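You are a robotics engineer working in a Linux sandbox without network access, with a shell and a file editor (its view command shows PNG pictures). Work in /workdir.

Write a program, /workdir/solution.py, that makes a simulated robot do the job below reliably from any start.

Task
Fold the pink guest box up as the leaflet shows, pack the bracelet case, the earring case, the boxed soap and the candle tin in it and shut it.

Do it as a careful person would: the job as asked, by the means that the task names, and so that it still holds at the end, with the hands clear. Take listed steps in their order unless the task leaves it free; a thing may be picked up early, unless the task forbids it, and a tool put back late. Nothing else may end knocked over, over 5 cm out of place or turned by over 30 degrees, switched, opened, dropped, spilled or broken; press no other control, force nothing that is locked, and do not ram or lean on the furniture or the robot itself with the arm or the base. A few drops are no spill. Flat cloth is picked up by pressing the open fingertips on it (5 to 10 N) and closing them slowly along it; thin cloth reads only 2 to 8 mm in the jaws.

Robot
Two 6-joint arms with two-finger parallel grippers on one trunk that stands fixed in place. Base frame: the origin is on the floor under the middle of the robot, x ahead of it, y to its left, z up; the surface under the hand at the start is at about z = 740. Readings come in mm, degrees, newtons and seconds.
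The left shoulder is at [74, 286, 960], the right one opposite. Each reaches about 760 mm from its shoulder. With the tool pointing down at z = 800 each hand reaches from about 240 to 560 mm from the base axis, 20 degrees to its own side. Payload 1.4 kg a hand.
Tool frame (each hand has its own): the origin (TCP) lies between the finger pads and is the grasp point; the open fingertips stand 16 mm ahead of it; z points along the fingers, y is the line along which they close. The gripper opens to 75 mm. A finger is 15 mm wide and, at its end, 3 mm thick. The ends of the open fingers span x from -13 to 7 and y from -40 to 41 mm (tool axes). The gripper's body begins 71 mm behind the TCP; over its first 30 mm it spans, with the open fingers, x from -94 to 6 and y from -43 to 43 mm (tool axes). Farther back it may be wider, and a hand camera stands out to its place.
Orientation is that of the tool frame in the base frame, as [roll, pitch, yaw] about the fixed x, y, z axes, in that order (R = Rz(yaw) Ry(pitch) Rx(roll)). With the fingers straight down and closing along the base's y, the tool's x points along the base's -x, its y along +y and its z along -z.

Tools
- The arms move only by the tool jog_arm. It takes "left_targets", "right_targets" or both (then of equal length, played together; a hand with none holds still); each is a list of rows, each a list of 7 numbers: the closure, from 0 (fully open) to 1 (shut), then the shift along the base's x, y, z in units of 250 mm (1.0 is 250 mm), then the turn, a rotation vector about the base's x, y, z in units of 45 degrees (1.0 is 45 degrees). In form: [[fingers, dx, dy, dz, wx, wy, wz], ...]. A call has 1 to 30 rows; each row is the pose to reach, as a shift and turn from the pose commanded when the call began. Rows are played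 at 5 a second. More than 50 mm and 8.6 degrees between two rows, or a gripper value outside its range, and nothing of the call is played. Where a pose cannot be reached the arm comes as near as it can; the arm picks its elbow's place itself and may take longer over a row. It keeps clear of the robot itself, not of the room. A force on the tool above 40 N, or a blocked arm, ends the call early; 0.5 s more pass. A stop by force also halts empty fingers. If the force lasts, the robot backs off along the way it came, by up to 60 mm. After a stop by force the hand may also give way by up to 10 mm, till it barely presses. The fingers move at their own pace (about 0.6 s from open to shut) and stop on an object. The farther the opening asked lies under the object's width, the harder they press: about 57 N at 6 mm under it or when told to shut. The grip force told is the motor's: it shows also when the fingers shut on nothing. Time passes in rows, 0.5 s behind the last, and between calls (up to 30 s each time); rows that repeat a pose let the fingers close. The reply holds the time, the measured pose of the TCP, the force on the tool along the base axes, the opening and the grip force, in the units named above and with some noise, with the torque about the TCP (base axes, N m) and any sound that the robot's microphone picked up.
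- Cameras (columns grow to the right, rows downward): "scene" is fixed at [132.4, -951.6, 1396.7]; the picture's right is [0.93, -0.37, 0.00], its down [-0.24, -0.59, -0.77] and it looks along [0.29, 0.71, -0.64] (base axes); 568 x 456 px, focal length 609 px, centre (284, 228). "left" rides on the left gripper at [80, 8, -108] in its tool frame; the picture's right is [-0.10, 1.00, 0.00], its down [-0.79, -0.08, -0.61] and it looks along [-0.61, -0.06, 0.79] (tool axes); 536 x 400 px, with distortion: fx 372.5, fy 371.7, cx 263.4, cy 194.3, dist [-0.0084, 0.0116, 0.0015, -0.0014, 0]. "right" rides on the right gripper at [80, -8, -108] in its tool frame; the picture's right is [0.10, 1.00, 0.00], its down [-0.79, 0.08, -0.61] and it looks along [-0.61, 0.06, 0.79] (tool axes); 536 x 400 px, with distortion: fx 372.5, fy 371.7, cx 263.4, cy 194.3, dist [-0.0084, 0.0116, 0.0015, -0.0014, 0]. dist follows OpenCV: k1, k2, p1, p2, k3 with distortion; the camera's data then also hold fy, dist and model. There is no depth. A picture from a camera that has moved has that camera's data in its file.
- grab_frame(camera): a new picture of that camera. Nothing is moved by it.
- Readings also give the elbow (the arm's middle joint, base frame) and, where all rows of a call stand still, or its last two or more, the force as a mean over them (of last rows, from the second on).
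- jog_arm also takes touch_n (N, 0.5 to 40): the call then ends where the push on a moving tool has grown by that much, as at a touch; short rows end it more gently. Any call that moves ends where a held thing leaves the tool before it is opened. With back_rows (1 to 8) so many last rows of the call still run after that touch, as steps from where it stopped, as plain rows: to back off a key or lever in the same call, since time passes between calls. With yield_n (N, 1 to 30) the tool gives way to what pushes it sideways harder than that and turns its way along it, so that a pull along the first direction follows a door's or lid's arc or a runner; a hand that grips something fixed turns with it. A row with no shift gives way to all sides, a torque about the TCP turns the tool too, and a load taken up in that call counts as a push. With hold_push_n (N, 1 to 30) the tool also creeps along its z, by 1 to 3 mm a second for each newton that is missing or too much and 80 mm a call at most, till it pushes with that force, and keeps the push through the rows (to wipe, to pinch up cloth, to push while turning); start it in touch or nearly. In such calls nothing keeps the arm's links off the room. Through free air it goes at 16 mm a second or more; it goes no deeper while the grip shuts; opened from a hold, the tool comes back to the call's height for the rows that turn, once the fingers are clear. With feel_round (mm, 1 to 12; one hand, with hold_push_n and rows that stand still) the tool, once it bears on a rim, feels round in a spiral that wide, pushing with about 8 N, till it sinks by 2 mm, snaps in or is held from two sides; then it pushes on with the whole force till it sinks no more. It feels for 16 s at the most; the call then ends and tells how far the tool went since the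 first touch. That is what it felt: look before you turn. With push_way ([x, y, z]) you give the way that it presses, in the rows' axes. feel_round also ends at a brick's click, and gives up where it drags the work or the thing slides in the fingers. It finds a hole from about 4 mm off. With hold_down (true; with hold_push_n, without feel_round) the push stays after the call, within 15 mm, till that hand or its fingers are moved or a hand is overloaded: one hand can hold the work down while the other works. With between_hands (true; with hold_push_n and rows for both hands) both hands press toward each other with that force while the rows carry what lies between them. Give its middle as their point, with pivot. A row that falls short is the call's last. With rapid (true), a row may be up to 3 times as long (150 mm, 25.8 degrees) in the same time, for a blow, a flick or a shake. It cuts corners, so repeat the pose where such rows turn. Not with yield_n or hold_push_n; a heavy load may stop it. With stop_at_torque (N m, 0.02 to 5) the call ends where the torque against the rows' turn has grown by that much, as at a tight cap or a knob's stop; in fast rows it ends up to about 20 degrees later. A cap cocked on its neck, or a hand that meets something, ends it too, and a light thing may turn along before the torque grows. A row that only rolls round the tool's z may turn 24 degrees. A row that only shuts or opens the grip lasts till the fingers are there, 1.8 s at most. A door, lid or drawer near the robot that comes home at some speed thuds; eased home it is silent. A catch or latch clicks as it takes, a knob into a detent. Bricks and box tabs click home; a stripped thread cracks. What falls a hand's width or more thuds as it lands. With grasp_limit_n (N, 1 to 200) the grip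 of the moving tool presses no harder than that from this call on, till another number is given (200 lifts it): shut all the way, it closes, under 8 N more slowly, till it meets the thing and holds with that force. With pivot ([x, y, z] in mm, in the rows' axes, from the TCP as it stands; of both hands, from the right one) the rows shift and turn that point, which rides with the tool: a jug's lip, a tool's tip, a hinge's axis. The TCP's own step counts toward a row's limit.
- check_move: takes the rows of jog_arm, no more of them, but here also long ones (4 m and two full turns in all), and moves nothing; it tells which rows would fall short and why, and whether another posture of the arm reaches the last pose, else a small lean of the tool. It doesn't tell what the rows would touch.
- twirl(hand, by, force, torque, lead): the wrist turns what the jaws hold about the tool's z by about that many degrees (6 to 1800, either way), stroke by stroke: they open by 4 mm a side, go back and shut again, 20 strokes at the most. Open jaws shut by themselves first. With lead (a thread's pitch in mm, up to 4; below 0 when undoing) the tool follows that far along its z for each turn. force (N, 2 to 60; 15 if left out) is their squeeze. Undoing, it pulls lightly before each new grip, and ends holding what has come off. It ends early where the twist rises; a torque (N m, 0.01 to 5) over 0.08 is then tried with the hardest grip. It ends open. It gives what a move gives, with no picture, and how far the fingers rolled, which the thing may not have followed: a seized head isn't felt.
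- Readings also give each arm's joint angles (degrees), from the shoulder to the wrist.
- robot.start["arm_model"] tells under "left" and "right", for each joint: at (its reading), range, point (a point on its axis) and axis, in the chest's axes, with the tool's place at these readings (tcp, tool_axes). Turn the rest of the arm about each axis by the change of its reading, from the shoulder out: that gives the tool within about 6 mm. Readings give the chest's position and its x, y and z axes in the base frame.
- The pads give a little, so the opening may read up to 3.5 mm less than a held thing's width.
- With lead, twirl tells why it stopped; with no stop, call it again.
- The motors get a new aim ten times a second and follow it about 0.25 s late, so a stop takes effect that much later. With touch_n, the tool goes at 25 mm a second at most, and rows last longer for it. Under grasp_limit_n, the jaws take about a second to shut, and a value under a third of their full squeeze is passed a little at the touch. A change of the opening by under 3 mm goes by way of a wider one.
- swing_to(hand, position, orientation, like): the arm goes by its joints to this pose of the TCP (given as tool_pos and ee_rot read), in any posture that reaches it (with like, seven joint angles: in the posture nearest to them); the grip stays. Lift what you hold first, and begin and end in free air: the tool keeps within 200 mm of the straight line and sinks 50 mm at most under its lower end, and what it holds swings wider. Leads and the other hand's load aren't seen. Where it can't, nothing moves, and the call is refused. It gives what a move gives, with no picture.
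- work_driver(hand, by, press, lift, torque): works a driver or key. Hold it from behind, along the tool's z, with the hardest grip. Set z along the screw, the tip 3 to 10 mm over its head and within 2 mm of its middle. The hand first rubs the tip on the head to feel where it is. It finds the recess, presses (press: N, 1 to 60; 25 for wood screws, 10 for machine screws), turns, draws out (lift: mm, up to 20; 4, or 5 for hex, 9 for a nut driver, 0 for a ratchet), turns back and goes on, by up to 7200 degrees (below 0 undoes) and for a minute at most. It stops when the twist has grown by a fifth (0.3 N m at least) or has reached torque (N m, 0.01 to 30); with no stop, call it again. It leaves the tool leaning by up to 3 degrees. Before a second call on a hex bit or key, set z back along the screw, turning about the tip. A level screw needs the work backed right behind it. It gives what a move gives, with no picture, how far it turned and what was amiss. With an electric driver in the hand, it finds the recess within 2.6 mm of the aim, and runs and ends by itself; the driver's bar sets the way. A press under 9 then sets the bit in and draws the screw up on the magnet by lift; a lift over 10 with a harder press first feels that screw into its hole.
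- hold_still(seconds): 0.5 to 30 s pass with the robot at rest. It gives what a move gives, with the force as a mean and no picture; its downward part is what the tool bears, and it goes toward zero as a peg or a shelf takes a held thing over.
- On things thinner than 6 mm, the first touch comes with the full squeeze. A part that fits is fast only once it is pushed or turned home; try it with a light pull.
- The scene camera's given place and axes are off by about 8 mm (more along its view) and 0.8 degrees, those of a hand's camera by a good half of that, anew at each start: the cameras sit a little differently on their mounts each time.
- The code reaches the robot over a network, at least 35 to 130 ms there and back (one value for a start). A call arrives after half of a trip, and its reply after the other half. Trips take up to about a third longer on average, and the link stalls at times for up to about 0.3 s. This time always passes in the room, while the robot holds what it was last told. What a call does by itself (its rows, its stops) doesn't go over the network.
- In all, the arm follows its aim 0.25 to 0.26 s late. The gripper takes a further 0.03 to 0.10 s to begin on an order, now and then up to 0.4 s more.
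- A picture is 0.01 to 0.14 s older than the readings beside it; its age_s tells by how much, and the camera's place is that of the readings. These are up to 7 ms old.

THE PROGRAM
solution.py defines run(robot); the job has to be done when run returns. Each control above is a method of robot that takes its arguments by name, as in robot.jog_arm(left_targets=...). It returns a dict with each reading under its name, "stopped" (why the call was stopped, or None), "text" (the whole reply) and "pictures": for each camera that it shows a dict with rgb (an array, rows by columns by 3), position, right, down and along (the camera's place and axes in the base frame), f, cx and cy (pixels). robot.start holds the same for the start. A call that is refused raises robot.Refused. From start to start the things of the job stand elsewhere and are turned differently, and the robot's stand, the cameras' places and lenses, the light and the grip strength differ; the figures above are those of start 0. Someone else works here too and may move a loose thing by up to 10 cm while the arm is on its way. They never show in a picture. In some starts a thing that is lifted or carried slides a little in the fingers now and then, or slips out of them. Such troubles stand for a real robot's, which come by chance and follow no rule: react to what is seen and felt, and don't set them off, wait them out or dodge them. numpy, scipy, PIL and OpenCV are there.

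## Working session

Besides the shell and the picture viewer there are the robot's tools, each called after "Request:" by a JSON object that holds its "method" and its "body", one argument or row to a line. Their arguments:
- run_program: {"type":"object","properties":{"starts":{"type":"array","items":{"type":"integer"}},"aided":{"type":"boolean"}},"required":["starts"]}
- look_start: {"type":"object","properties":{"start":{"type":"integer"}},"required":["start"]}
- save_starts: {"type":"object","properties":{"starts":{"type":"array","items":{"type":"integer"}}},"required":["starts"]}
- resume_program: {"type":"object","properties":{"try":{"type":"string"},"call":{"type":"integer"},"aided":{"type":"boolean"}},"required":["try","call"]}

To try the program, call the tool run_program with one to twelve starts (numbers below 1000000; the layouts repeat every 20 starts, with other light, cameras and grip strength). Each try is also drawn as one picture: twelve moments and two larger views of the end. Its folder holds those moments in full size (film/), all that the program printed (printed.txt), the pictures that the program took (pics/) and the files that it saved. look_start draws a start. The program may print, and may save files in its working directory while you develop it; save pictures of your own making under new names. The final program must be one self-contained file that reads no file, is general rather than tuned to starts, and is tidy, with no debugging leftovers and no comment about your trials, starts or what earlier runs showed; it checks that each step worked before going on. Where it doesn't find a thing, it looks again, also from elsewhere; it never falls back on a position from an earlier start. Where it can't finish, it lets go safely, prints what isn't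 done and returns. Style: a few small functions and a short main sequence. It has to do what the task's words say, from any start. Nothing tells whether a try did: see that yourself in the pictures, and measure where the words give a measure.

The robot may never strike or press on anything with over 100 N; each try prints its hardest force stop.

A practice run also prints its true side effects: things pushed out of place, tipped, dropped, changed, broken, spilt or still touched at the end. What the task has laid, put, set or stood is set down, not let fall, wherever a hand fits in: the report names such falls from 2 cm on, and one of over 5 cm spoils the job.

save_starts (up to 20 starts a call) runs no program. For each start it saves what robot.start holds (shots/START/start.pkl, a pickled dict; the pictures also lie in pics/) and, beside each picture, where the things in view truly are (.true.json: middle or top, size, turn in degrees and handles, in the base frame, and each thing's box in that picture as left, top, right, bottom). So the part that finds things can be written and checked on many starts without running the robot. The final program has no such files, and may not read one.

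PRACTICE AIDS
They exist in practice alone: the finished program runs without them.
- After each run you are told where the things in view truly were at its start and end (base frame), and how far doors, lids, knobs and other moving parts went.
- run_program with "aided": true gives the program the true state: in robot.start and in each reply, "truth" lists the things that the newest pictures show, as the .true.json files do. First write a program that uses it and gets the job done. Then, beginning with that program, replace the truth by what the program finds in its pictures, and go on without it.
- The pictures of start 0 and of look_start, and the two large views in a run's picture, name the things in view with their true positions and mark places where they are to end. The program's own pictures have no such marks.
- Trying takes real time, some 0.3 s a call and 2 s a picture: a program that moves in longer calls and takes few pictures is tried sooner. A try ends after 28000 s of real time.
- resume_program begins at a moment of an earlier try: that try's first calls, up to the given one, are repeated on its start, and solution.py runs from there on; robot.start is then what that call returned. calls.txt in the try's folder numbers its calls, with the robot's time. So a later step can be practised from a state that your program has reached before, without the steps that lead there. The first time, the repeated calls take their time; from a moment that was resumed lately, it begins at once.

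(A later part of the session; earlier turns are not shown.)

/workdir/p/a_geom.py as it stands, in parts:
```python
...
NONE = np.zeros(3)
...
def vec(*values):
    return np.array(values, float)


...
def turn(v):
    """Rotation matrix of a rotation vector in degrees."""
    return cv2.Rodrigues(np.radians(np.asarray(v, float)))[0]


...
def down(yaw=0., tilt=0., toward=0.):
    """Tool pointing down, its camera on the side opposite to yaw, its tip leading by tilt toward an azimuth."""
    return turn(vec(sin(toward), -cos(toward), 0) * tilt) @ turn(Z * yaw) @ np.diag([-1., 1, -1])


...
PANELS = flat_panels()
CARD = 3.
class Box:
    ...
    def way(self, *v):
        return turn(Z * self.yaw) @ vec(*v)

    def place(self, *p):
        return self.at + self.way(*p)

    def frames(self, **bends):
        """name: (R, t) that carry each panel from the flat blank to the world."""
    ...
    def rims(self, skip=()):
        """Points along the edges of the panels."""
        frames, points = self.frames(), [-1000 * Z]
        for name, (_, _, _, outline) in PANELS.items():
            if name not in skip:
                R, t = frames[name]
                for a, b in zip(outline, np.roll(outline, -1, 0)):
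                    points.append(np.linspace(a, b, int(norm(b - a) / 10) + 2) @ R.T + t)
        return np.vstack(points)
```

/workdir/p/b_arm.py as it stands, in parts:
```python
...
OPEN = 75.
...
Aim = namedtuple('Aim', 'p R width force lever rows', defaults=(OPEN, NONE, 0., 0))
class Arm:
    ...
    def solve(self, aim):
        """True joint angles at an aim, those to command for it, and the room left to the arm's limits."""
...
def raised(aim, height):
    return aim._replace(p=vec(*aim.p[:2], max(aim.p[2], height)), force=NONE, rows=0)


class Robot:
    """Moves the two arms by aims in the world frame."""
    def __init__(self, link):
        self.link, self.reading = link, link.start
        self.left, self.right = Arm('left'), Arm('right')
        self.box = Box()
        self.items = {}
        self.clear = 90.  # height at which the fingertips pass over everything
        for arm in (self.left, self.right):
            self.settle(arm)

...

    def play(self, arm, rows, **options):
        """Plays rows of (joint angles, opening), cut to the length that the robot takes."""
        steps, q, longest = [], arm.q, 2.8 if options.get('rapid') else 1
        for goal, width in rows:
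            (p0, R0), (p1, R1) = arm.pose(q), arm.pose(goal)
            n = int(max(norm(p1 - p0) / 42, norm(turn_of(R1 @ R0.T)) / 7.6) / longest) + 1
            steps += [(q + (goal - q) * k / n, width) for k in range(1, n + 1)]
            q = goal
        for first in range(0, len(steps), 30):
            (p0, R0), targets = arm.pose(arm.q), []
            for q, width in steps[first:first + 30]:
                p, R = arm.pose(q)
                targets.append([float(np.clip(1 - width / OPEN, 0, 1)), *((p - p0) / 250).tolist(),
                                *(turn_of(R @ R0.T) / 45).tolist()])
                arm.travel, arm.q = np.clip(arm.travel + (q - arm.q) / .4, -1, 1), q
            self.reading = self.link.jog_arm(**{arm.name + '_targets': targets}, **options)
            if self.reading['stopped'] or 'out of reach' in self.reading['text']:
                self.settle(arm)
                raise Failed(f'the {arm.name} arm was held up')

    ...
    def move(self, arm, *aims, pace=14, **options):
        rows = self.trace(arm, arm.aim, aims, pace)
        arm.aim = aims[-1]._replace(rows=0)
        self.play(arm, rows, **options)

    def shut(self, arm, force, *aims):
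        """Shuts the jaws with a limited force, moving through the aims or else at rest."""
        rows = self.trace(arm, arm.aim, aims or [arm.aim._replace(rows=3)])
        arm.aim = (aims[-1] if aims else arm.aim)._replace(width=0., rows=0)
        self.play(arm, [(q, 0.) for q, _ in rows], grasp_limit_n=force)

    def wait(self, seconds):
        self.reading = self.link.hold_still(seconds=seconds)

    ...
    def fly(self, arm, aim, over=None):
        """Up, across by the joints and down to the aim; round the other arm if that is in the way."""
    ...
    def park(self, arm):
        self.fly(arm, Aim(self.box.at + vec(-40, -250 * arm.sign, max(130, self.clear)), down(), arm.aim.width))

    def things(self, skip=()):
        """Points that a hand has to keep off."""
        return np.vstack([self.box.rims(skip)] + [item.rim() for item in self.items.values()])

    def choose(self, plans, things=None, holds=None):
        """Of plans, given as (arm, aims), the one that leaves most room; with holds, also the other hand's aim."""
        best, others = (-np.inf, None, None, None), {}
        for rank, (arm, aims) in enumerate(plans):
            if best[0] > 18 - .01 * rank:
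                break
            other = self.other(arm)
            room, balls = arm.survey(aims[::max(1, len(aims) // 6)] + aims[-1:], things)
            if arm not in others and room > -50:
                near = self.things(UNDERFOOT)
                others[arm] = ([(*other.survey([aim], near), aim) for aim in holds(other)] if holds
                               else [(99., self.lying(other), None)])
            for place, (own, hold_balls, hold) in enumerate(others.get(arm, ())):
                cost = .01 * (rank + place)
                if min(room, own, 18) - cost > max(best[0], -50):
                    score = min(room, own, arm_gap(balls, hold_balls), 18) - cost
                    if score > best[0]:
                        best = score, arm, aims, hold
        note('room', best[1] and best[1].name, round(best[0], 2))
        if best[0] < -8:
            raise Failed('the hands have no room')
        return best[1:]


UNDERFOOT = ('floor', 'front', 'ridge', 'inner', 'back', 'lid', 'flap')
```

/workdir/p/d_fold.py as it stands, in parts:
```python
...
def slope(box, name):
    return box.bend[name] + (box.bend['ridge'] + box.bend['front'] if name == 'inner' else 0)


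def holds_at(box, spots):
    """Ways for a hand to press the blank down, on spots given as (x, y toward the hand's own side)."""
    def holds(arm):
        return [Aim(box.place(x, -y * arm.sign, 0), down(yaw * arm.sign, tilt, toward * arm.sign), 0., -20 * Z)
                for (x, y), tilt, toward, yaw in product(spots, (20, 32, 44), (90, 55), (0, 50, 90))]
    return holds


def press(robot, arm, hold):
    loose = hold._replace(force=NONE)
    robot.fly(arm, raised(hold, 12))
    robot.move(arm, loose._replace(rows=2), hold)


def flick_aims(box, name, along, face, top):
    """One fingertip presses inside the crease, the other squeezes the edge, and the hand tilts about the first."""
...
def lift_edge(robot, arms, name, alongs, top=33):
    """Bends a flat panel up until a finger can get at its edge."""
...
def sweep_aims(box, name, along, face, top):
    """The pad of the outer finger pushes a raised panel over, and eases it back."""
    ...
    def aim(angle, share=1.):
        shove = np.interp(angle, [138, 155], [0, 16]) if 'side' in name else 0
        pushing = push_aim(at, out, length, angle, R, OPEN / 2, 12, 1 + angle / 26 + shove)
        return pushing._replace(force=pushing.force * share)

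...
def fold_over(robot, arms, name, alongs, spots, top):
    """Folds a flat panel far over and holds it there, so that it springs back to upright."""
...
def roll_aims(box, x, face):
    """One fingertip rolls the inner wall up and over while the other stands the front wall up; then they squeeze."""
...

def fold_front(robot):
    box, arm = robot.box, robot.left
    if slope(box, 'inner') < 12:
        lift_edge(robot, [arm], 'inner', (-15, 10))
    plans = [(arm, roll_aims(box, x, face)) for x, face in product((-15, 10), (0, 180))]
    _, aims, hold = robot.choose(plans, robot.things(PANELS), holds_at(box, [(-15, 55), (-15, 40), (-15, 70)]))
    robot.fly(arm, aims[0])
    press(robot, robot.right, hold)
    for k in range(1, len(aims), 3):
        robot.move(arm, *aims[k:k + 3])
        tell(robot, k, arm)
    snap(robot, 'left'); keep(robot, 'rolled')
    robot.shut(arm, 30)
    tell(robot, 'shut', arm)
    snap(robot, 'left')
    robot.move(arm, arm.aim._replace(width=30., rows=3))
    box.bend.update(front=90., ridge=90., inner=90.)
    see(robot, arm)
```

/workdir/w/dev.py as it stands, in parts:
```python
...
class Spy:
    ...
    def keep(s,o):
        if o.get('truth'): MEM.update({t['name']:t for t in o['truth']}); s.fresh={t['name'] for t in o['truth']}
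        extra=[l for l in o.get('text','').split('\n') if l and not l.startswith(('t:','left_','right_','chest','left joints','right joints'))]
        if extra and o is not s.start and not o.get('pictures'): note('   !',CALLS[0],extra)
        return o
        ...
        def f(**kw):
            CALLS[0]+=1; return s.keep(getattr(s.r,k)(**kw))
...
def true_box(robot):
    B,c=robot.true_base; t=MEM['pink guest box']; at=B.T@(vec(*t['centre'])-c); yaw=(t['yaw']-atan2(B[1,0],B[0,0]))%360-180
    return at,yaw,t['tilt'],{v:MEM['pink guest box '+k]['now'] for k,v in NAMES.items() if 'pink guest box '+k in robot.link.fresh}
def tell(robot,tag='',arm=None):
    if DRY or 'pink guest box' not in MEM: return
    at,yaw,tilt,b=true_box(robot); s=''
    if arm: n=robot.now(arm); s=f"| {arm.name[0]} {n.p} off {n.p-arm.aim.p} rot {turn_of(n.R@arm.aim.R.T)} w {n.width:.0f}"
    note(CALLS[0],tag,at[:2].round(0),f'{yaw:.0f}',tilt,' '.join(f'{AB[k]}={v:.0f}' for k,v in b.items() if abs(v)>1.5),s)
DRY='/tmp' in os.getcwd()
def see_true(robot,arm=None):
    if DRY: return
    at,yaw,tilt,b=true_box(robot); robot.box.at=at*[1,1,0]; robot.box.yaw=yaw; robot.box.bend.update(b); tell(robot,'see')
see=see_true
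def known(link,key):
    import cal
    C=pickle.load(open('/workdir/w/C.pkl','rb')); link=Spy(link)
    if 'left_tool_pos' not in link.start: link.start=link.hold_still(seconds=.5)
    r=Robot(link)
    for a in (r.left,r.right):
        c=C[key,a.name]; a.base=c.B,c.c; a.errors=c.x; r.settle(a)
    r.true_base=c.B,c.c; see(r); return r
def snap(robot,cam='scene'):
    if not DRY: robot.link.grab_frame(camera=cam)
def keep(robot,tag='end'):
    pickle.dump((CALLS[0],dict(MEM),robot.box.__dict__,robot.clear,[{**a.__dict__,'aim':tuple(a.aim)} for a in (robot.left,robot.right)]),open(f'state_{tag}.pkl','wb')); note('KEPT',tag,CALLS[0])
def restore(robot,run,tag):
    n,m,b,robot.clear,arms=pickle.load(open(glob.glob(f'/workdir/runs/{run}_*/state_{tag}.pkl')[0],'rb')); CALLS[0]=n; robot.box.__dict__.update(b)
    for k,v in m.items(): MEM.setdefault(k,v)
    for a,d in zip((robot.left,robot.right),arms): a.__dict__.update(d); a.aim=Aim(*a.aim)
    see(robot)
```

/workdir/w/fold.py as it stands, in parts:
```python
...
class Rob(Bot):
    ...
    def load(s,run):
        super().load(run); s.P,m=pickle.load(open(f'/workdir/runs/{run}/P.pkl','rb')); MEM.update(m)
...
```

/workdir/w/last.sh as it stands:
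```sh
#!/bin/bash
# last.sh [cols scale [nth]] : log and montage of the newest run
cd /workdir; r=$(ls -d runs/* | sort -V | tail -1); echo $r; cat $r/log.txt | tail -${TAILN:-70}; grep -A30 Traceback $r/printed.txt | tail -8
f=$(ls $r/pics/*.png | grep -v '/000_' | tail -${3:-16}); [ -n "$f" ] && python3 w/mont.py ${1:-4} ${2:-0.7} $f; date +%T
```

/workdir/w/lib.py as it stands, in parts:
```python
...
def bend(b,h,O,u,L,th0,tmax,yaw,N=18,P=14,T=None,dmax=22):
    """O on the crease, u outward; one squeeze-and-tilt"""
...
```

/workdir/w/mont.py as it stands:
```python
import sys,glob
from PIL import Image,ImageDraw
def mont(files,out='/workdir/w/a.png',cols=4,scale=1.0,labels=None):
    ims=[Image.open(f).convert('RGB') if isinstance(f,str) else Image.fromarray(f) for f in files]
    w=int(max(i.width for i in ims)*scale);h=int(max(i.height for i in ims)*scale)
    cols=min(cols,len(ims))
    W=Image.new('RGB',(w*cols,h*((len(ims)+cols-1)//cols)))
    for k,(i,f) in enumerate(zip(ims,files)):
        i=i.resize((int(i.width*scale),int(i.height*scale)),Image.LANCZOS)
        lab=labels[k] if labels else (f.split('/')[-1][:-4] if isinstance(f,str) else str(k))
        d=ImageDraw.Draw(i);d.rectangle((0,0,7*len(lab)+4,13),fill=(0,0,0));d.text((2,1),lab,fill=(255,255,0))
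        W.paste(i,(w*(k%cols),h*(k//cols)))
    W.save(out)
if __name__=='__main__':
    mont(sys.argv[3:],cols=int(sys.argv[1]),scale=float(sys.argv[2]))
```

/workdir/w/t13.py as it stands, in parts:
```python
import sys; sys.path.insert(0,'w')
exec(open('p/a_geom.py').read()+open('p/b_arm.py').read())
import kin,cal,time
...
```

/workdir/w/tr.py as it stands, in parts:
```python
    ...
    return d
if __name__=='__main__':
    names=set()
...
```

```bash
cd /workdir; TAILN=90 w/last.sh 2 1.0
```

```text
runs/036_start17
0 see [56. -3.] 0 0 Sn=90 Sf=90 Efn=90 Ebn=79 Ebf=79 F=90 T=98 I=51 
111 see [56. -3.] 0 0 Sn=90 Sf=90 Efn=90 Ebn=79 Ebf=79 F=90 T=98 I=51 
111  [56. -3.] 0 0 Sn=90 Sf=90 Efn=90 Ebn=79 Ebf=79 F=90 T=98 I=51 | l [38.76 77.93 28.3 ] off [-1.24 -0.84 13.82] rot [-0.19  0.14 -0.06] w 23
112 loose [55. -3.] 0 0 Sn=90 Sf=90 Efn=90 Ebn=79 Ebf=79 F=89 T=96 I=58 | l [39.65 75.2   0.64] off [-1.35 -0.8  -3.36] rot [-0.2   0.41 -0.12] w 32
113 shut [56. -4.] 0 0 Sn=90 Sf=90 Efn=90 Ebn=79 Ebf=79 F=90 T=69 I=111 | l [40.13 84.49  0.95] off [-0.87 -0.51 -3.05] rot [ 0.21  0.49 -0.27] w 9
114 open [56. -4.] 0 0 Sn=90 Sf=90 Efn=90 Ebn=79 Ebf=79 F=88 T=67 I=90 | l [39.27 81.3   0.71] off [-1.73 -3.7  -3.29] rot [-0.58  0.68 -0.17] w 40
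room left 18.0
117 0 [ 16. -15.] -63 11 Sn=90 Sf=90 Efn=90 Ebn=78 Ebf=78 F=90 T=65 I=115 | l [82.43 45.94 66.89] off [ 26.43 -37.06  12.89] rot [-10.4   -5.76  16.88] w 12
118 8 [42. -4.] -66 15 Sn=90 Sf=90 Efn=90 Ebn=78 Ebf=78 F=90 T=64 I=116 | l [106.97  52.78  52.81] off [ 50.97 -30.22  -1.19] rot [-10.1   -9.82  14.11] w 12
119 16 [43. -4.] -66 15 Sn=90 Sf=90 Efn=90 Ebn=78 Ebf=78 F=90 T=64 I=116 | l [108.21  51.57  43.4 ] off [ 52.21 -31.43 -10.6 ] rot [-10.34  -9.64  14.01] w 12
120 24 [44. -4.] -66 14 Sn=90 Sf=90 Efn=90 Ebn=78 Ebf=78 F=90 T=64 I=115 | l [107.21  52.21  36.93] off [ 51.21 -30.79 -17.07] rot [-10.87  -8.63  14.23] w 12
121 32 [44. -4.] -66 13 Sn=90 Sf=90 Efn=90 Ebn=78 Ebf=78 F=90 T=66 I=113 | l [108.6   51.71  27.69] off [ 52.6  -31.29 -26.31] rot [-12.68  -7.11  14.63] w 13
122 off [43.  1.] -67 16 Sn=90 Sf=90 Efn=90 Ebn=78 Ebf=78 F=90 T=66 I=114 | l [109.04  55.06  81.67] off [ 53.04 -27.94  11.67] rot [ -9.24 -11.36  13.25] w 12
124  [ 34. 159.] 0 4 Sn=90 Sf=90 Efn=90 Ebn=78 Ebf=78 F=90 T=69 I=111 L=-3 
KEPT front 124
19:08:47
```

```bash
cd /workdir; cat > solution.py <<'E'
import sys; sys.path.insert(0,'/workdir/w')
from dev import *
def run(link):
    r=known(link,'003_start17'); L,R=r.left,r.right; P=r.box.place
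    restore(r,'033','rolled'); tell(r,'',L); R0=L.aim.R
    a=Aim(P(-45,79,0),R0,32.,-20*Z)
    r.move(L,a._replace(rows=6),a._replace(rows=1),a._replace(force=NONE,p=a.p+Z*10,rows=4)); tell(r,'loose',L)
    a=Aim(P(-45,88,11),R0,0.)
    r.shut(L,200,a._replace(rows=3),a._replace(rows=4)); tell(r,'shut',L)
    r.park(R)
    r.shut(L,6,a._replace(rows=8)); tell(r,'6N',L)
    r.shut(L,8,a._replace(p=P(-45,88,6),force=-16*Z,rows=5)); tell(r,'8N down',L)
    r.shut(L,14,a._replace(p=P(-45,88,0),force=-30*Z,rows=5)); tell(r,'14N down',L)
    a=a._replace(p=P(-45,88,2))
    r.shut(L,6,a._replace(rows=5)); tell(r,'6N',L)
    for b in (10,16,20,24,28):
        r.shut(L,6,a._replace(R=turn(r.box.way(0,b,0))@R0,force=-Z*max(0,b-16),rows=3)); tell(r,b,L)
    snap(r,'left'); snap(r,'right')
    r.shut(L,6,a._replace(rows=6)); tell(r,'back',L)
    r.move(L,a._replace(width=OPEN,rows=4)); tell(r,'open',L)
    r.park(L); snap(r); tell(r); keep(r,'front')
E
```

```text
(no output)
```

Request:
{"method": "resume_program", "body": {
  "try": "033_start17",
  "call": 111,
  "aided": true
}}

```text
start 17: the program ran to its end; ended at 286 s after 18 calls; force stops 0; side effects: none; picture: runs/037_start17/film.png
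truly, at the start (base frame, mm): pink guest box middle [348.0, -28.0, 750.0], turned 180.0 degrees; bracelet case middle [478.0, 340.0, 760.0], turned 69.0 degrees; pink guest box inside top [348.0, -30.0, 752.0], turned 180.0 degrees; earring case middle [278.0, 437.0, 753.0], turned -94.0 degrees; boxed soap middle [210.0, 180.0, 760.0], turned 60.0 degrees; candle tin middle [366.0, -557.0, 753.0], turned 57.0 degrees; pink guest box inner wall middle [348.0, 149.0, 750.0], turned to 0.0 degrees (shut 90.0, open 0.0); pink guest box wall top middle [348.0, 120.0, 750.0], turned to -0.0 degrees (shut 90.0, open 0.0); pink guest box front wall middle [348.0, 90.0, 750.0], turned to -0.0 degrees (shut 90.0, open 0.0); pink guest box lid flap middle [348.0, -368.0, 750.0], turned to 0.0 degrees (shut 90.0, open 0.0); pink guest box right front ear middle [235.0, 89.0, 750.0], turned to -0.0 degrees (shut 90.0, open 0.0); pink guest box left front ear middle [461.0, 89.0, 750.0], turned to -0.0 degrees (shut 90.0, open 0.0); pink guest box right lid wing middle [245.0, -263.0, 750.0], turned to 0.0 degrees (shut 90.0, open 0.0); pink guest box lid middle [348.0, -260.0, 750.0], turned to 0.0 degrees (shut 90.0, open 0.0); pink guest box right side middle [235.0, -28.0, 750.0], turned to 0.0 degrees (shut 90.0, open 0.0); packing board middle [348.0, -50.0, 744.0], turned -90.0 degrees
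truly, at the end (base frame, mm): pink guest box middle [386.0, -32.0, 751.0], turned -180.0 degrees; bracelet case middle [478.0, 340.0, 760.0], turned 69.0 degrees; pink guest box inside top [386.0, -34.0, 752.0], turned -180.0 degrees; earring case middle [278.0, 437.0, 753.0], turned -94.0 degrees; boxed soap middle [210.0, 180.0, 760.0], turned 60.0 degrees; candle tin middle [366.0, -557.0, 753.0], turned 57.0 degrees; pink guest box lid middle [388.0, -263.0, 750.0], turned to 0.1 degrees (shut 90.0, open 0.0); pink guest box right lid wing middle [286.0, -268.0, 751.0], turned to 0.1 degrees (shut 90.0, open 0.0); pink guest box lid flap middle [389.0, -372.0, 750.0], turned to 0.0 degrees (shut 90.0, open 0.0); pink guest box wall top middle [386.0, 57.0, 804.0], turned to 80.8 degrees (shut 90.0, open 0.0); pink guest box left lid wing middle [491.0, -266.0, 751.0], turned to 0.6 degrees (shut 90.0, open 0.0); pink guest box back wall middle [387.0, -150.0, 751.0], turned to -0.1 degrees (shut 90.0, open 0.0); pink guest box front wall middle [386.0, 60.0, 777.0], turned to 89.5 degrees (shut 90.0, open 0.0); pink guest box right back ear middle [330.0, -126.0, 777.0], turned to 78.8 degrees (shut 90.0, open 0.0); pink guest box inner wall middle [386.0, 53.0, 778.0], turned to 98.3 degrees (shut 90.0, open 0.0); pink guest box left back ear middle [445.0, -125.0, 777.0], turned to 78.9 degrees (shut 90.0, open 0.0)
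truly, parts that move: pink guest box inner wall turns from 90 (shut) to 0 (open) degrees: 0 at the start, 0 to 110.3 on the way, 98.3 at the end; pink guest box wall top turns from 90 (shut) to 0 (open) degrees: -0 at the start, -0 to 97.7 on the way, 80.8 at the end; pink guest box front wall turns from 90 (shut) to 0 (open) degrees: -0 at the start, -0 to 90.5 on the way, 89.5 at the end; pink guest box lid flap turns from 90 (shut) to 0 (open) degrees: 0 at the start, 0 to 0 on the way, 0 at the end; pink guest box right front ear turns from 90 (shut) to 0 (open) degrees: -0 at the start, -0 to 90 on the way, 90 at the end; pink guest box left front ear turns from 90 (shut) to 0 (open) degrees: -0 at the start, -0 to -0 on the way, -0 at the end; pink guest box right lid wing turns from 90 (shut) to 0 (open) degrees: 0 at the start, 0 to 0.1 on the way, 0.1 at the end; pink guest box lid turns from 90 (shut) to 0 (open) degrees: 0 at the start, -0.2 to 0.1 on the way, 0.1 at the end
```

```bash
cd /workdir; TAILN=90 w/last.sh 2 1.0
```

```text
runs/037_start17
0 see [56. -3.] 0 0 Sn=90 Sf=90 Efn=90 Ebn=79 Ebf=79 F=90 T=98 I=51 
111 see [56. -3.] 0 0 Sn=90 Sf=90 Efn=90 Ebn=79 Ebf=79 F=90 T=98 I=51 
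111  [56. -3.] 0 0 Sn=90 Sf=90 Efn=90 Ebn=79 Ebf=79 F=90 T=98 I=51 | l [38.76 77.93 28.3 ] off [-1.24 -0.84 13.82] rot [-0.19  0.14 -0.06] w 23
112 loose [55. -3.] 0 0 Sn=90 Sf=90 Efn=90 Ebn=79 Ebf=79 F=89 T=96 I=60 | l [29.07 75.57  2.67] off [18.07 -0.43 -7.33] rot [-0.59 -3.2   0.45] w 30
113 shut [54. -3.] 0 0 Sn=90 Sf=90 Efn=90 Ebn=79 Ebf=79 F=90 T=70 I=110 | l [26.42 84.16  3.13] off [15.42 -0.84 -7.87] rot [ 0.22 -3.13  0.57] w 9
115 6N [46. -1.] 1 1 Sn=90 Sf=90 Efn=90 F=90 T=70 I=110 | l [17.76 85.92  6.11] off [ 6.76  0.92 -4.89] rot [ 0.28 -1.45  0.4 ] w 9
   ! 116 ['heard: click, click']
116 8N down [45. -1.] 1 0 Sn=90 Sf=90 Efn=90 F=90 T=80 I=100 | l [17.73 86.07 -0.17] off [ 6.73  1.07 -6.17] rot [ 0.5  -1.64  0.42] w 10
117 14N down [45. -1.] 1 0 Sn=90 Sf=90 Efn=90 F=90 T=81 I=100 | l [16.83 86.86 -4.15] off [ 5.83  1.86 -4.15] rot [ 0.79 -1.44  0.35] w 9
118 6N [43. -2.] 1 0 Sn=90 Sf=90 Efn=90 F=90 T=81 I=100 | l [15.78 84.49  0.15] off [ 4.78 -0.51 -1.85] rot [ 0.14 -1.11  0.41] w 9
119 10 [40. -6.] 0 2 Sn=90 Sf=90 Efn=90 F=90 T=81 I=100 | l [12.16 83.    4.02] off [ 1.16 -2.    2.02] rot [ 0.11 -0.74  0.23] w 9
120 16 [40. -6.] 0 1 Sn=90 Sf=90 Efn=90 F=90 T=81 I=100 | l [12.01 83.51  4.31] off [ 1.01 -1.49  2.31] rot [ 0.   -0.89  0.3 ] w 9
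121 20 [41. -6.] 0 3 Sn=90 Sf=90 Efn=90 F=90 T=81 I=100 | l [13.02 83.78  7.47] off [ 2.02 -1.22  5.47] rot [ 0.41 -1.11 -0.11] w 9
122 24 [41. -6.] 0 6 Sn=90 Sf=90 Efn=90 F=90 T=81 I=100 | l [15.44 83.23 11.45] off [ 4.44 -1.77  9.45] rot [ 0.64 -2.43 -0.31] w 9
123 28 [43. -5.] 0 10 Sn=90 Sf=90 Efn=90 F=90 T=81 I=99 | l [17.1  83.79 16.96] off [ 6.1  -1.21 14.96] rot [ 1.1  -2.86 -0.47] w 10
126 back [38. -4.] 0 0 Sn=90 Sf=90 Ebn=79 F=90 T=81 I=99 | l [12.49 84.7   0.2 ] off [ 1.49 -0.3  -1.8 ] rot [-0.3   0.28  0.36] w 10
127 open [38. -4.] 0 0 Sn=90 Sf=90 Ebn=79 F=90 T=81 I=98 | l [12.44 85.18 -0.18] off [ 1.44  0.18 -2.18] rot [-0.31  0.48  0.46] w 75
129  [38. -4.] 0 0 Ebn=79 Ebf=79 F=90 T=81 I=98 
KEPT front 129
19:12:09
```

```bash
cd /workdir; python3 - <<'E'
s=open('p/d_fold.py').read()
i=s.index('def fold_front')
s=s[:i]+'''def lock_front(robot, arm):
    """Squeezes the double wall at its foot and drags the tabs down into their slots."""
    box, R = robot.box, arm.aim.R
    x = (arm.aim.p - box.at) @ box.way(1, 0, 0)
    deep, grip = Aim(box.place(x, 79, 0), R, 32., -20 * Z, rows=6), Aim(box.place(x, 88, 11), R, 0., rows=4)
    robot.move(arm, deep, deep._replace(rows=1), deep._replace(p=deep.p + Z * 11, force=NONE, rows=4))
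    clicks = robot.clicks
    for _ in range(3):
        robot.shut(arm, 200, grip, grip)
        tell(robot, 'shut', arm)
        robot.shut(arm, 7, grip, grip, grip._replace(p=box.place(x, 88, 2), force=-22 * Z, rows=7))
        tell(robot, 'down', arm)
        robot.shut(arm, 7, grip._replace(p=box.place(x, 88, 4)))
        if robot.clicks >= clicks + 2:
            return True
        robot.shut(arm, 5, grip._replace(force=10 * Z))
    return False


def fold_front(robot):
    box, arm = robot.box, robot.left
    if slope(box, 'inner') < 12:
        lift_edge(robot, [arm], 'inner', (-15, 10))
    plans = [(arm, roll_aims(box, x, face)) for x, face in product((-15, 10), (0, 180))]
    _, aims, hold = robot.choose(plans, robot.things(PANELS), holds_at(box, [(-15, 55), (-15, 40), (-15, 70)]))
    robot.fly(arm, aims[0])
    press(robot, robot.right, hold)
    robot.move(arm, *aims[1:])
    tell(robot, 'rolled', arm)
    lock_front(robot, arm)
    robot.move(arm, arm.aim._replace(width=OPEN, rows=4))
    box.bend.update(front=90., ridge=82., inner=98.)
    robot.park(robot.right)
    see(robot, arm)


def raise_aims(box, face, lean):
    """The jaws pinch the flap and swing the lid up until the back wall stands."""
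    def aim(back, lid, tilt):
        R, t = box.frames(back=back, lid=lid, flap=90 + tilt - back - lid)['flap']
        return Aim(R @ vec(0, -342, -CARD / 2) + t, down(box.yaw + face, tilt, box.yaw - 90), 0.)

    first = box.bend['flap'] - 90
    return [aim(0, 0, first)._replace(width=40.)] + [aim(88 * k, -22 * k, first + (lean - first) * k)
                                                     for k in np.linspace(0, 1, 13)]


def raise_lid(robot):
    box, arm = robot.box, robot.right
    plans = [(arm, raise_aims(box, face, lean)) for lean, face in product((42, 32, 22), (0, 180))]
    _, aims, hold = robot.choose(plans, holds=holds_at(box, [(0, 40), (0, 10)]))
    robot.fly(arm, aims[0])
    press(robot, robot.left, hold)
    robot.shut(arm, 25)
    robot.move(arm, *aims[2:-1], aims[-1]._replace(force=box.way(0, 4, -3)))
    tell(robot, 'up', arm)
    robot.wait(3.5)
    robot.move(arm, *aims[-2:5:-1], aims[6]._replace(width=OPEN, rows=3))
    tell(robot, 'rest', arm)
    robot.move(arm, arm.aim._replace(p=arm.aim.p - arm.aim.R[:, 2] * 45))
    box.bend.update(back=48., lid=-10.)
    robot.clear = 215.
    robot.park(robot.left)
    see(robot, arm)
'''
s=s.replace("shove = np.interp(angle, [138, 155], [0, 16])","shove = np.interp(angle, [138, 155], [0, 13])")
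open('p/d_fold.py','w').write(s)
s=open('p/b_arm.py').read()
s=s.replace("        self.items = {}\n","        self.items = {}\n        self.clicks = 0\n")
s=s.replace("""**options)
            if self.reading['stopped']""","""**options)
            self.clicks += self.reading['text'].count('click')
            if self.reading['stopped']""")
s=s.replace("near = self.things(UNDERFOOT)","near = self.things()")
s=s.replace('''

UNDERFOOT = ('floor', 'front', 'ridge', 'inner', 'back', 'lid', 'flap')
''','')
open('p/b_arm.py','w').write(s)
s=open('p/a_geom.py').read()
s=s.replace('''        """Points along the edges of the panels."""''','''        """Points along the edges of the panels, where they stand up."""''')
s=s.replace('''        return np.vstack(points)
''','''        points = np.vstack(points)
        return points[abs(points[:, 2]) > 22]
''')
open('p/a_geom.py','w').write(s)
E
cat > solution.py <<'E'
import sys; sys.path.insert(0,'/workdir/w')
from dev import *
def run(link):
    r=known(link,'003_start17'); L,R=r.left,r.right; P=r.box.place
    if not DRY: restore(r,'037','front')
    else: r.box.bend.update({k:90 for k in PANELS if 'side' in k or k[-3:]=='ear' or k in('front','ridge','inner')}); r.park(L)
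    _,(a,),_=r.choose([(L,[Aim(P(0,86,54),down(f),0.)]) for f in (-90,90)])
    r.fly(L,raised(a,66))
    r.move(L,a._replace(rows=3),a._replace(force=-25*Z,rows=5)); tell(r,'ridge',L)
    r.move(L,a._replace(rows=4),raised(a,70)); tell(r,'off',L); r.park(L)
    spots=[(0,-50),(0,-25),(0,0)]
    fold_over(r,[R],'far wing',(0,20,-20),spots,163)
    fold_over(r,[R],'near wing',(0,20,-20),spots,163); keep(r,'wings')
    fold_over(r,[R],'flap',(0,20,-20),spots,150); keep(r,'flap')
    raise_lid(r); r.park(R); snap(r); tell(r); keep(r,'raised')
E
python3 w/dry.py 17 40 | tail; grep room /tmp/runs/log.txt
```

```text
room left 18.0
room right 18.0
room right 17.97
room right -18.0Traceback (most recent call last):
  File "/workdir/w/dry.py", line 31, in <module>
    runpy.run_path('/workdir/solution.py')['run'](Fake(int(sys.argv[1]))); print('dry ok')
    ~~~~~~~~~~~~~~~~~~~~~~~~~~~~~~~~~~~~~~~~~~~~~^^^^^^^^^^^^^^^^^^^^^^^^
  File "/workdir/solution.py", line 13, in run
    fold_over(r,[R],'near wing',(0,20,-20),spots,163); keep(r,'wings')
    ~~~~~~~~~^^^^^^^^^^^^^^^^^^^^^^^^^^^^^^^^^^^^^^^^
  File "/workdir/p/d_fold.py", line 104, in fold_over
    arm = lift_edge(robot, arms, name, alongs)
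  File "/workdir/p/d_fold.py", line 56, in lift_edge
    arm, aims, _ = robot.choose(plans, robot.things(PANELS))
                   ~~~~~~~~~~~~^^^^^^^^^^^^^^^^^^^^^^^^^^^^^
  File "/workdir/p/b_arm.py", line 291, in choose
    raise Failed('the hands have no room')
dev.Failed: the hands have no room
```

```bash
cd /workdir; cat > w/feas.py <<'E'
import sys,os; os.makedirs('/tmp/runs',exist_ok=True); os.chdir('/tmp/runs'); sys.path.insert(0,'/workdir/w')
from dev import *
import dev
class Lk:
    start=pickle.load(open('/workdir/shots/17/start.pkl','rb'))
def bot(x,y,leaf=400,**bend):
    """box at base (x,y); leaflet as if the blank began at base x=leaf"""
    r=Robot(Lk)
    for a in (r.left,r.right):
        a.base=np.eye(3),vec(leaf,y,752); a.aim=Aim(vec(-40+x-leaf,-250*a.sign,130),down()); a.q=a.solve(a.aim)[1]
    r.box.at=vec(x-leaf,0,0); r.box.bend.update({k.replace('_',' '):v for k,v in bend.items()}); return r
last=[0]
def nt(*a): last[0]=a[-1]
dev.note=nt
def room(r,plans,things=None,holds=None):
    try: r.choose(plans,things,holds)
    except Failed: pass
    return last[0]
UP={k:90 for k in PANELS if 'side' in k or k[-3:]=='ear' or k in('front','ridge','inner')}
def table(title,f,xs=range(360,470,20),ys=(40,0,-40,-80,-120,-160,-200),**bend):
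    print(title,list(xs))
    for y in ys: print(f'{y:5d}',' '.join(f'{f(bot(x,y,**bend)):5.0f}' for x in xs))
if __name__=='__main__':
    sp=[(0,-50),(0,-25),(0,0)]
    for name in ('far wing','near wing','flap'):
        al=(0,20,-20,-40)
        table(name+' flick',lambda r:room(r,[(r.right,flick_aims(r.box,name,a,f,33)) for a,f in product(al,(90,-90))],r.things(PANELS)),**UP)
        table(name+' sweep',lambda r:room(r,[(r.right,sweep_aims(r.box,name,a,f,160)) for a,f in product(al,(90,-90))],r.things(PANELS),holds_at(r.box,sp)),**UP,**{name:20})
    table('raise',lambda r:room(r,[(r.right,raise_aims(r.box,f,l)) for l,f in product((42,32,22),(0,180))],None,holds_at(r.box,[(0,40),(0,10)])),**UP,flap=87)
E
time python3 w/feas.py
```

```text
far wing flick [360, 380, 400, 420, 440, 460]
   40    18    18    18    18    18    18
    0    18    18    18    18    18    18
  -40    18    18    18    18    18    18
  -80    18    18    18    18    18    18
 -120    18    18    18    18    18    18
 -160    18    18    18    18    18    18
 -200    18    18    18    18    18    18
far wing sweep [360, 380, 400, 420, 440, 460]
   40    18    18    18    18    18    18
    0    18    18    18    18    18    18
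  -40    18    18    18    18    18    18
  -80    18    18    18    18    18    18
 -120    18    18    18    18    18    18
 -160    18    18    18    18    17    10
 -200    18    17    17    10     8     8
near wing flick [360, 380, 400, 420, 440, 460]
   40     0    18    18    18    18    18
    0    -2    16    18    18    18    18
  -40    -5    13    18    18    18    18
  -80    -3    15    18    18    18    18
 -120    -0    18    18    18    18    18
 -160     2    18    18    18    18    18
 -200     3    18    18    18    18    18
near wing sweep [360, 380, 400, 420, 440, 460]
   40    18    18    18    18    18    18
    0    18    18    18    18    18    18
  -40    18    18    18    18    18    18
  -80    18    18    18    18    18    18
 -120    18    18    18    18    18    18
 -160    18    18    18    18    17    10
 -200    18    17    17    10     8     8
flap flick [360, 380, 400, 420, 440, 460]
   40    18    18    18    18    18    18
    0    18    18    18    18    18    18
  -40    18    18    18    18    18    18
  -80    18    18    18    18    18    18
 -120    18    18    18    18    18    18
 -160    18    18    18    18    18    18
 -200    18    18    18    18    18    18
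flap sweep [360, 380, 400, 420, 440, 460]
   40    18    18    18    18    18    18
    0    18    18    18    18    18    18
  -40    18    18    18    18    18    18
  -80    18    18    18    18    18    18
 -120    18    18    18    18    18    18
 -160    18    18    18    18    17    10
 -200    18    17    17    10     8     8
raise [360, 380, 400, 420, 440, 460]
   40  -inf  -inf  -inf  -inf  -inf  -inf
    0  -inf  -inf  -inf  -inf  -inf  -inf
  -40  -inf  -inf  -inf  -inf  -inf  -inf
  -80  -inf  -inf  -inf  -inf  -inf  -inf
 -120     9  -inf  -inf  -inf  -inf  -inf
 -160    18    15     9  -inf  -inf  -inf
 -200    18    18    18    10  -inf  -inf
real	0m46.190s
user	0m46.206s
sys	0m0.176s
```

```bash
cd /workdir; python3 - <<'E'
s=open('p/d_fold.py').read()
i=s.index('def raise_aims')
s=s[:i]+'''def raise_aims(box, side, lean):
    """The jaws pinch a wing lightly, as a pivot, and swing the lid up until the back wall stands."""
    def aim(k, width=0.):
        R, t = box.frames(back=88 * k, lid=-24 * k)['lid']
        return Aim(R @ vec(side * 82.2, -255, 22) + t, down(box.yaw + 90, lean * (2 * k - 1), box.yaw - 90), width)

    return [aim(0, 36.)] + [aim(k) for k in np.linspace(0, 1, 13)]


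def raise_lid(robot):
    box, arm = robot.box, robot.right
    plans = [(arm, raise_aims(box, side, lean)) for lean, side in product((12, 0), (1, -1))]
    _, aims, hold = robot.choose(plans, holds=holds_at(box, [(0, 40), (0, 10)]))
    robot.fly(arm, aims[0])
    press(robot, robot.left, hold)
    robot.shut(arm, 12)
    robot.move(arm, *aims[2:-1], aims[-1]._replace(force=box.way(0, 3, -2)))
    tell(robot, 'up', arm)
    robot.wait(3.5)
    robot.move(arm, *aims[-2:7:-1], aims[8]._replace(width=36., rows=3))
    tell(robot, 'rest', arm)
    box.bend.update(back=48., lid=-10.)
    robot.clear = 205.
    robot.park(robot.left)
    see(robot, arm)
'''
open('p/d_fold.py','w').write(s)
s=open('w/dev.py').read()
s=s.replace("    if DRY: return\n    at,yaw,tilt,b=true_box(robot); robot.box.at","    if DRY: return\n    at,yaw,tilt,b=true_box(robot); robot.box.at")
s=s.replace("r.true_base=c.B,c.c; see(r); return r","r.true_base=c.B,c.c\n    if DRY: at,yaw,_,_=true_box(r); r.box.at=at*[1,1,0]; r.box.yaw=yaw\n    see(r); return r")
open('w/dev.py','w').write(s)
E
cat > /tmp/t.py <<'E'
import sys; sys.path.insert(0,'/workdir/w')
from feas import *
table('raise',lambda r:room(r,[(r.right,raise_aims(r.box,s,l)) for l,s in product((12,0),(1,-1))],None,holds_at(r.box,[(0,40),(0,10)])),xs=(380,400,420),**UP,flap=87)
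E
python3 /tmp/t.py; python3 w/dry.py 17 40 | tail; grep room /tmp/runs/log.txt
```

```text
raise [380, 400, 420]
   40    18    18    18
    0    18    18    18
  -40    18    18    18
  -80    18    18    18
 -120    18    18    18
 -160    18    18    18
 -200    18    18    15
dry ok
room left 18.0
room right 18.0
room right 17.97
room right 17.95
room right 17.97
room right 18.0
room right 17.97
room right 17.96
```

Request:
{"method": "resume_program", "body": {
  "try": "037_start17",
  "call": 129,
  "aided": true
}}

```text
start 17: the program ran to its end; ended at 477 s after 72 calls; force stops 0; side effects: none; picture: runs/038_start17/film.png
truly, at the start (base frame, mm): pink guest box middle [348.0, -28.0, 750.0], turned 180.0 degrees; bracelet case middle [478.0, 340.0, 760.0], turned 69.0 degrees; pink guest box inside top [348.0, -30.0, 752.0], turned 180.0 degrees; earring case middle [278.0, 437.0, 753.0], turned -94.0 degrees; boxed soap middle [210.0, 180.0, 760.0], turned 60.0 degrees; candle tin middle [366.0, -557.0, 753.0], turned 57.0 degrees; pink guest box inner wall middle [348.0, 149.0, 750.0], turned to 0.0 degrees (shut 90.0, open 0.0); pink guest box wall top middle [348.0, 120.0, 750.0], turned to -0.0 degrees (shut 90.0, open 0.0); pink guest box front wall middle [348.0, 90.0, 750.0], turned to -0.0 degrees (shut 90.0, open 0.0); pink guest box lid flap middle [348.0, -368.0, 750.0], turned to 0.0 degrees (shut 90.0, open 0.0); pink guest box right front ear middle [235.0, 89.0, 750.0], turned to -0.0 degrees (shut 90.0, open 0.0); pink guest box left front ear middle [461.0, 89.0, 750.0], turned to -0.0 degrees (shut 90.0, open 0.0); pink guest box right lid wing middle [245.0, -263.0, 750.0], turned to 0.0 degrees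 (shut 90.0, open 0.0); pink guest box lid middle [348.0, -260.0, 750.0], turned to 0.0 degrees (shut 90.0, open 0.0); pink guest box right side middle [235.0, -28.0, 750.0], turned to 0.0 degrees (shut 90.0, open 0.0); packing board middle [348.0, -50.0, 744.0], turned -90.0 degrees
truly, at the end (base frame, mm): pink guest box middle [387.0, -20.0, 750.0], turned -179.0 degrees; bracelet case middle [478.0, 340.0, 760.0], turned 69.0 degrees; pink guest box inside top [387.0, -21.0, 752.0], turned -179.0 degrees; earring case middle [278.0, 437.0, 753.0], turned -94.0 degrees; boxed soap middle [210.0, 180.0, 760.0], turned 60.0 degrees; candle tin middle [366.0, -557.0, 753.0], turned 57.0 degrees; pink guest box lid flap middle [392.0, -296.0, 875.0], turned to 92.7 degrees (shut 90.0, open 0.0); pink guest box right lid wing middle [311.0, -229.0, 831.0], turned to 95.7 degrees (shut 90.0, open 0.0); pink guest box lid middle [391.0, -236.0, 811.0], turned to 14.9 degrees (shut 90.0, open 0.0); pink guest box left lid wing middle [473.0, -226.0, 831.0], turned to 89.9 degrees (shut 90.0, open 0.0); pink guest box wall top middle [386.0, 69.0, 804.0], turned to 87.2 degrees (shut 90.0, open 0.0); pink guest box right back ear middle [331.0, -114.0, 778.0], turned to 79.4 degrees (shut 90.0, open 0.0); pink guest box front wall middle [386.0, 72.0, 777.0], turned to 89.5 degrees (shut 90.0, open 0.0); pink guest box inner wall middle [386.0, 65.0, 778.0], turned to 92.0 degrees (shut 90.0, open 0.0); pink guest box back wall middle [389.0, -137.0, 758.0], turned to 16.9 degrees (shut 90.0, open 0.0); pink guest box left back ear middle [447.0, -112.0, 778.0], turned to 79.6 degrees (shut 90.0, open 0.0)
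truly, parts that move: pink guest box inner wall turns from 90 (shut) to 0 (open) degrees: 0 at the start, 0 to 110.3 on the way, 92 at the end; pink guest box wall top turns from 90 (shut) to 0 (open) degrees: -0 at the start, -0 to 97.7 on the way, 87.2 at the end; pink guest box front wall turns from 90 (shut) to 0 (open) degrees: -0 at the start, -0 to 90.5 on the way, 89.5 at the end; pink guest box lid flap turns from 90 (shut) to 0 (open) degrees: 0 at the start, 0 to 160.3 on the way, 92.7 at the end; pink guest box right front ear turns from 90 (shut) to 0 (open) degrees: -0 at the start, -0 to 90 on the way, 89.6 at the end; pink guest box left front ear turns from 90 (shut) to 0 (open) degrees: -0 at the start, -0 to -0 on the way, -0 at the end; pink guest box right lid wing turns from 90 (shut) to 0 (open) degrees: 0 at the start, 0 to 164.5 on the way, 95.7 at the end; pink guest box lid turns from 90 (shut) to 0 (open) degrees: 0 at the start, -0.2 to 44.4 on the way, 14.9 at the end
```

```bash
cd /workdir; TAILN=90 w/last.sh 2 1.0
```

```text
runs/038_start17
0 see [38. -3.] 0 0 Efn=90 Ebn=79 F=90 T=81 I=98 
129 see [38. -3.] 0 0 Efn=90 Ebn=79 F=90 T=81 I=98 
room left 18.0
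131 ridge [38. -3.] 0 0 Sn=90 Sf=90 Efn=90 F=90 T=90 I=90 | l [36.19 82.62 49.26] off [-1.81 -0.38 -4.74] rot [-0.1   0.53  0.24] w 0
132 off [38. -3.] 0 0 Sn=90 Sf=90 Efn=90 F=90 T=90 I=90 | l [37.01 85.   64.65] off [-0.99  2.   -5.35] rot [0.53 0.48 0.4 ] w 0
room right 18.0
137 top [38. -3.] 0 0 Efn=90 Ebn=79 Ebf=79 F=90 T=90 Wf=9 
138 held [39. -4.] 0 0 Efn=90 Ebn=79 Ebf=79 F=90 T=90 Wf=9 | r [  99.82 -250.19   -2.47] off [-25.12  -2.19 -18.35] rot [-0.42  5.32 -0.32] w 1
139 see [39. -4.] 0 0 Efn=90 Ebf=79 F=90 T=90 I=90 Wf=9 
room right 18.0
143 top [39. -4.] 0 0 Efn=90 Ebn=79 Ebf=79 F=90 T=90 Wf=20 
144 held [39. -4.] 1 0 Efn=90 Ebn=79 Ebf=79 F=90 T=90 Wf=20 | r [  99.93 -249.68   -1.76] off [-25.79  -0.68 -17.6 ] rot [0.08 5.54 0.09] w 3
145 see [39. -4.] 1 0 Efn=90 Ebf=79 F=90 T=90 I=90 Wf=20 
room right 17.97
149 top [39. -4.] 0 0 Sn=90 Sf=90 Ebn=79 Ebf=79 Wf=167 | r [  52.   -248.48    6.08] off [-2.37  0.29 -4.17] rot [0.48 0.73 0.3 ] w 75
150 held [39. -4.] 0 0 Sn=90 Sf=90 Ebn=79 Ebf=79 Wf=168 
152 see [39. -4.] 0 0 Efn=90 Ebn=79 Ebf=79 F=90 T=90 Wf=98 
room right 17.52
156 top [38. -4.] 0 0 Efn=90 Ebn=79 Ebf=79 F=90 T=90 Wn=7 Wf=98 
157 held [38. -4.] 0 0 Efn=90 Ebn=79 Ebf=79 F=90 T=90 Wn=7 Wf=98 | r [ -30.29 -226.3     0.58] off [ 17.65   2.7  -15.58] rot [ 1.04 -4.34  1.23] w 7
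158 see [38. -4.] 0 0 Efn=90 Ebn=79 F=90 T=90 I=90 Wn=7 Wf=98 
room right 16.6
162 top [38. -4.] 0 0 Efn=90 Ebn=79 Ebf=79 F=90 T=90 Wn=22 Wf=98 
163 held [38. -4.] 0 0 Efn=90 Ebn=79 Ebf=79 F=90 T=90 Wn=22 Wf=98 | r [ -35.13 -225.7     1.25] off [ 13.68   3.3  -14.64] rot [ 1.14 -3.35  1.25] w 9
164 see [38. -4.] 0 0 Efn=90 Ebn=79 F=90 T=90 I=90 Wn=22 Wf=98 
room right 17.97
169 top [38. -4.] 1 0 Sn=90 Sf=90 Ebn=79 Ebf=79 Wn=164 Wf=98 | r [  30.54 -250.41    9.34] off [ 3.63 -1.41 -0.91] rot [-0.24 -0.96 -0.41] w 75
170 held [39. -4.] 1 0 Sn=90 Sf=90 Ebn=79 Ebf=79 Wn=164 Wf=98 
172 see [39. -4.] 1 0 Efn=90 Ebn=79 Ebf=79 F=90 T=90 Wn=96 Wf=98 
KEPT wings 172
room right 18.0
176 top [39. -5.] 1 0 Efn=90 Ebf=79 F=90 T=90 I=90 Wn=96 Wf=97 P=7 
177 held [39. -5.] 1 0 Efn=90 Ebf=79 F=90 T=90 I=90 Wn=96 Wf=97 P=7 | r [  44.86 -311.88    1.06] off [  0.22  15.06 -15.26] rot [ 4.55 -0.85 -0.85] w 8
178 see [39. -5.] 1 0 Efn=90 Ebf=79 F=90 T=90 I=90 Wn=96 Wf=97 P=7 
room right 18.0
182 top [39. -4.] 1 0 Efn=90 Ebf=79 F=90 T=90 I=90 Wn=96 Wf=97 P=51 
183 held [39.  8.] 1 0 Efn=90 Ebf=79 F=90 T=90 I=90 Wn=96 Wf=96 P=36 | r [  46.24 -327.65   10.38] off [ 1.6   0.15 -5.75] rot [ 0.52 -1.12 -0.3 ] w 42
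184 see [39.  8.] 1 0 Efn=90 Ebf=79 F=90 T=90 I=90 Wn=96 Wf=96 P=19 
room right 17.97
188 top [39.  8.] 1 0 Sn=90 Sf=90 Ebn=78 Ebf=79 Wn=96 Wf=96 P=160 | r [  43.98 -236.33   13.78] off [ 0.62  5.53 -4.12] rot [ 1.52 -0.18  0.19] w 75
189 held [39.  8.] 1 0 Sn=90 Sf=90 Ebn=78 Ebf=79 Wn=96 Wf=96 P=160 
191 see [39.  8.] 1 0 Efn=90 Ebf=79 F=90 T=90 I=90 Wn=96 Wf=96 P=93 
KEPT flap 191
room right 17.96
196 up [39.  9.] 1 7 Sn=89 Sf=89 Efn=90 F=89 T=87 I=92 L=44 Wf=90 P=93 | r [ 123.76 -120.17  149.65] off [  0.47  -8.98 -11.37] rot [-1.75  0.77 -0.73] w 3
198 rest [39.  8.] 1 0 Sn=89 Sf=89 Efn=90 F=90 T=87 I=92 L=15 Wf=90 P=93 | r [ 123.13 -185.36  122.82] off [-1.52  3.39 -2.73] rot [ 0.48  0.66 -0.05] w 36
199 see [39.  8.] 1 0 Sf=89 Ebn=79 Ebf=80 F=90 T=87 B=17 L=15 Wn=96 Wf=90 P=93 
201  [39.  8.] 1 0 Efn=90 Ebn=79 F=90 T=87 I=92 B=17 L=15 Wn=96 Wf=90 P=93 
KEPT raised 201
19:26:57
```

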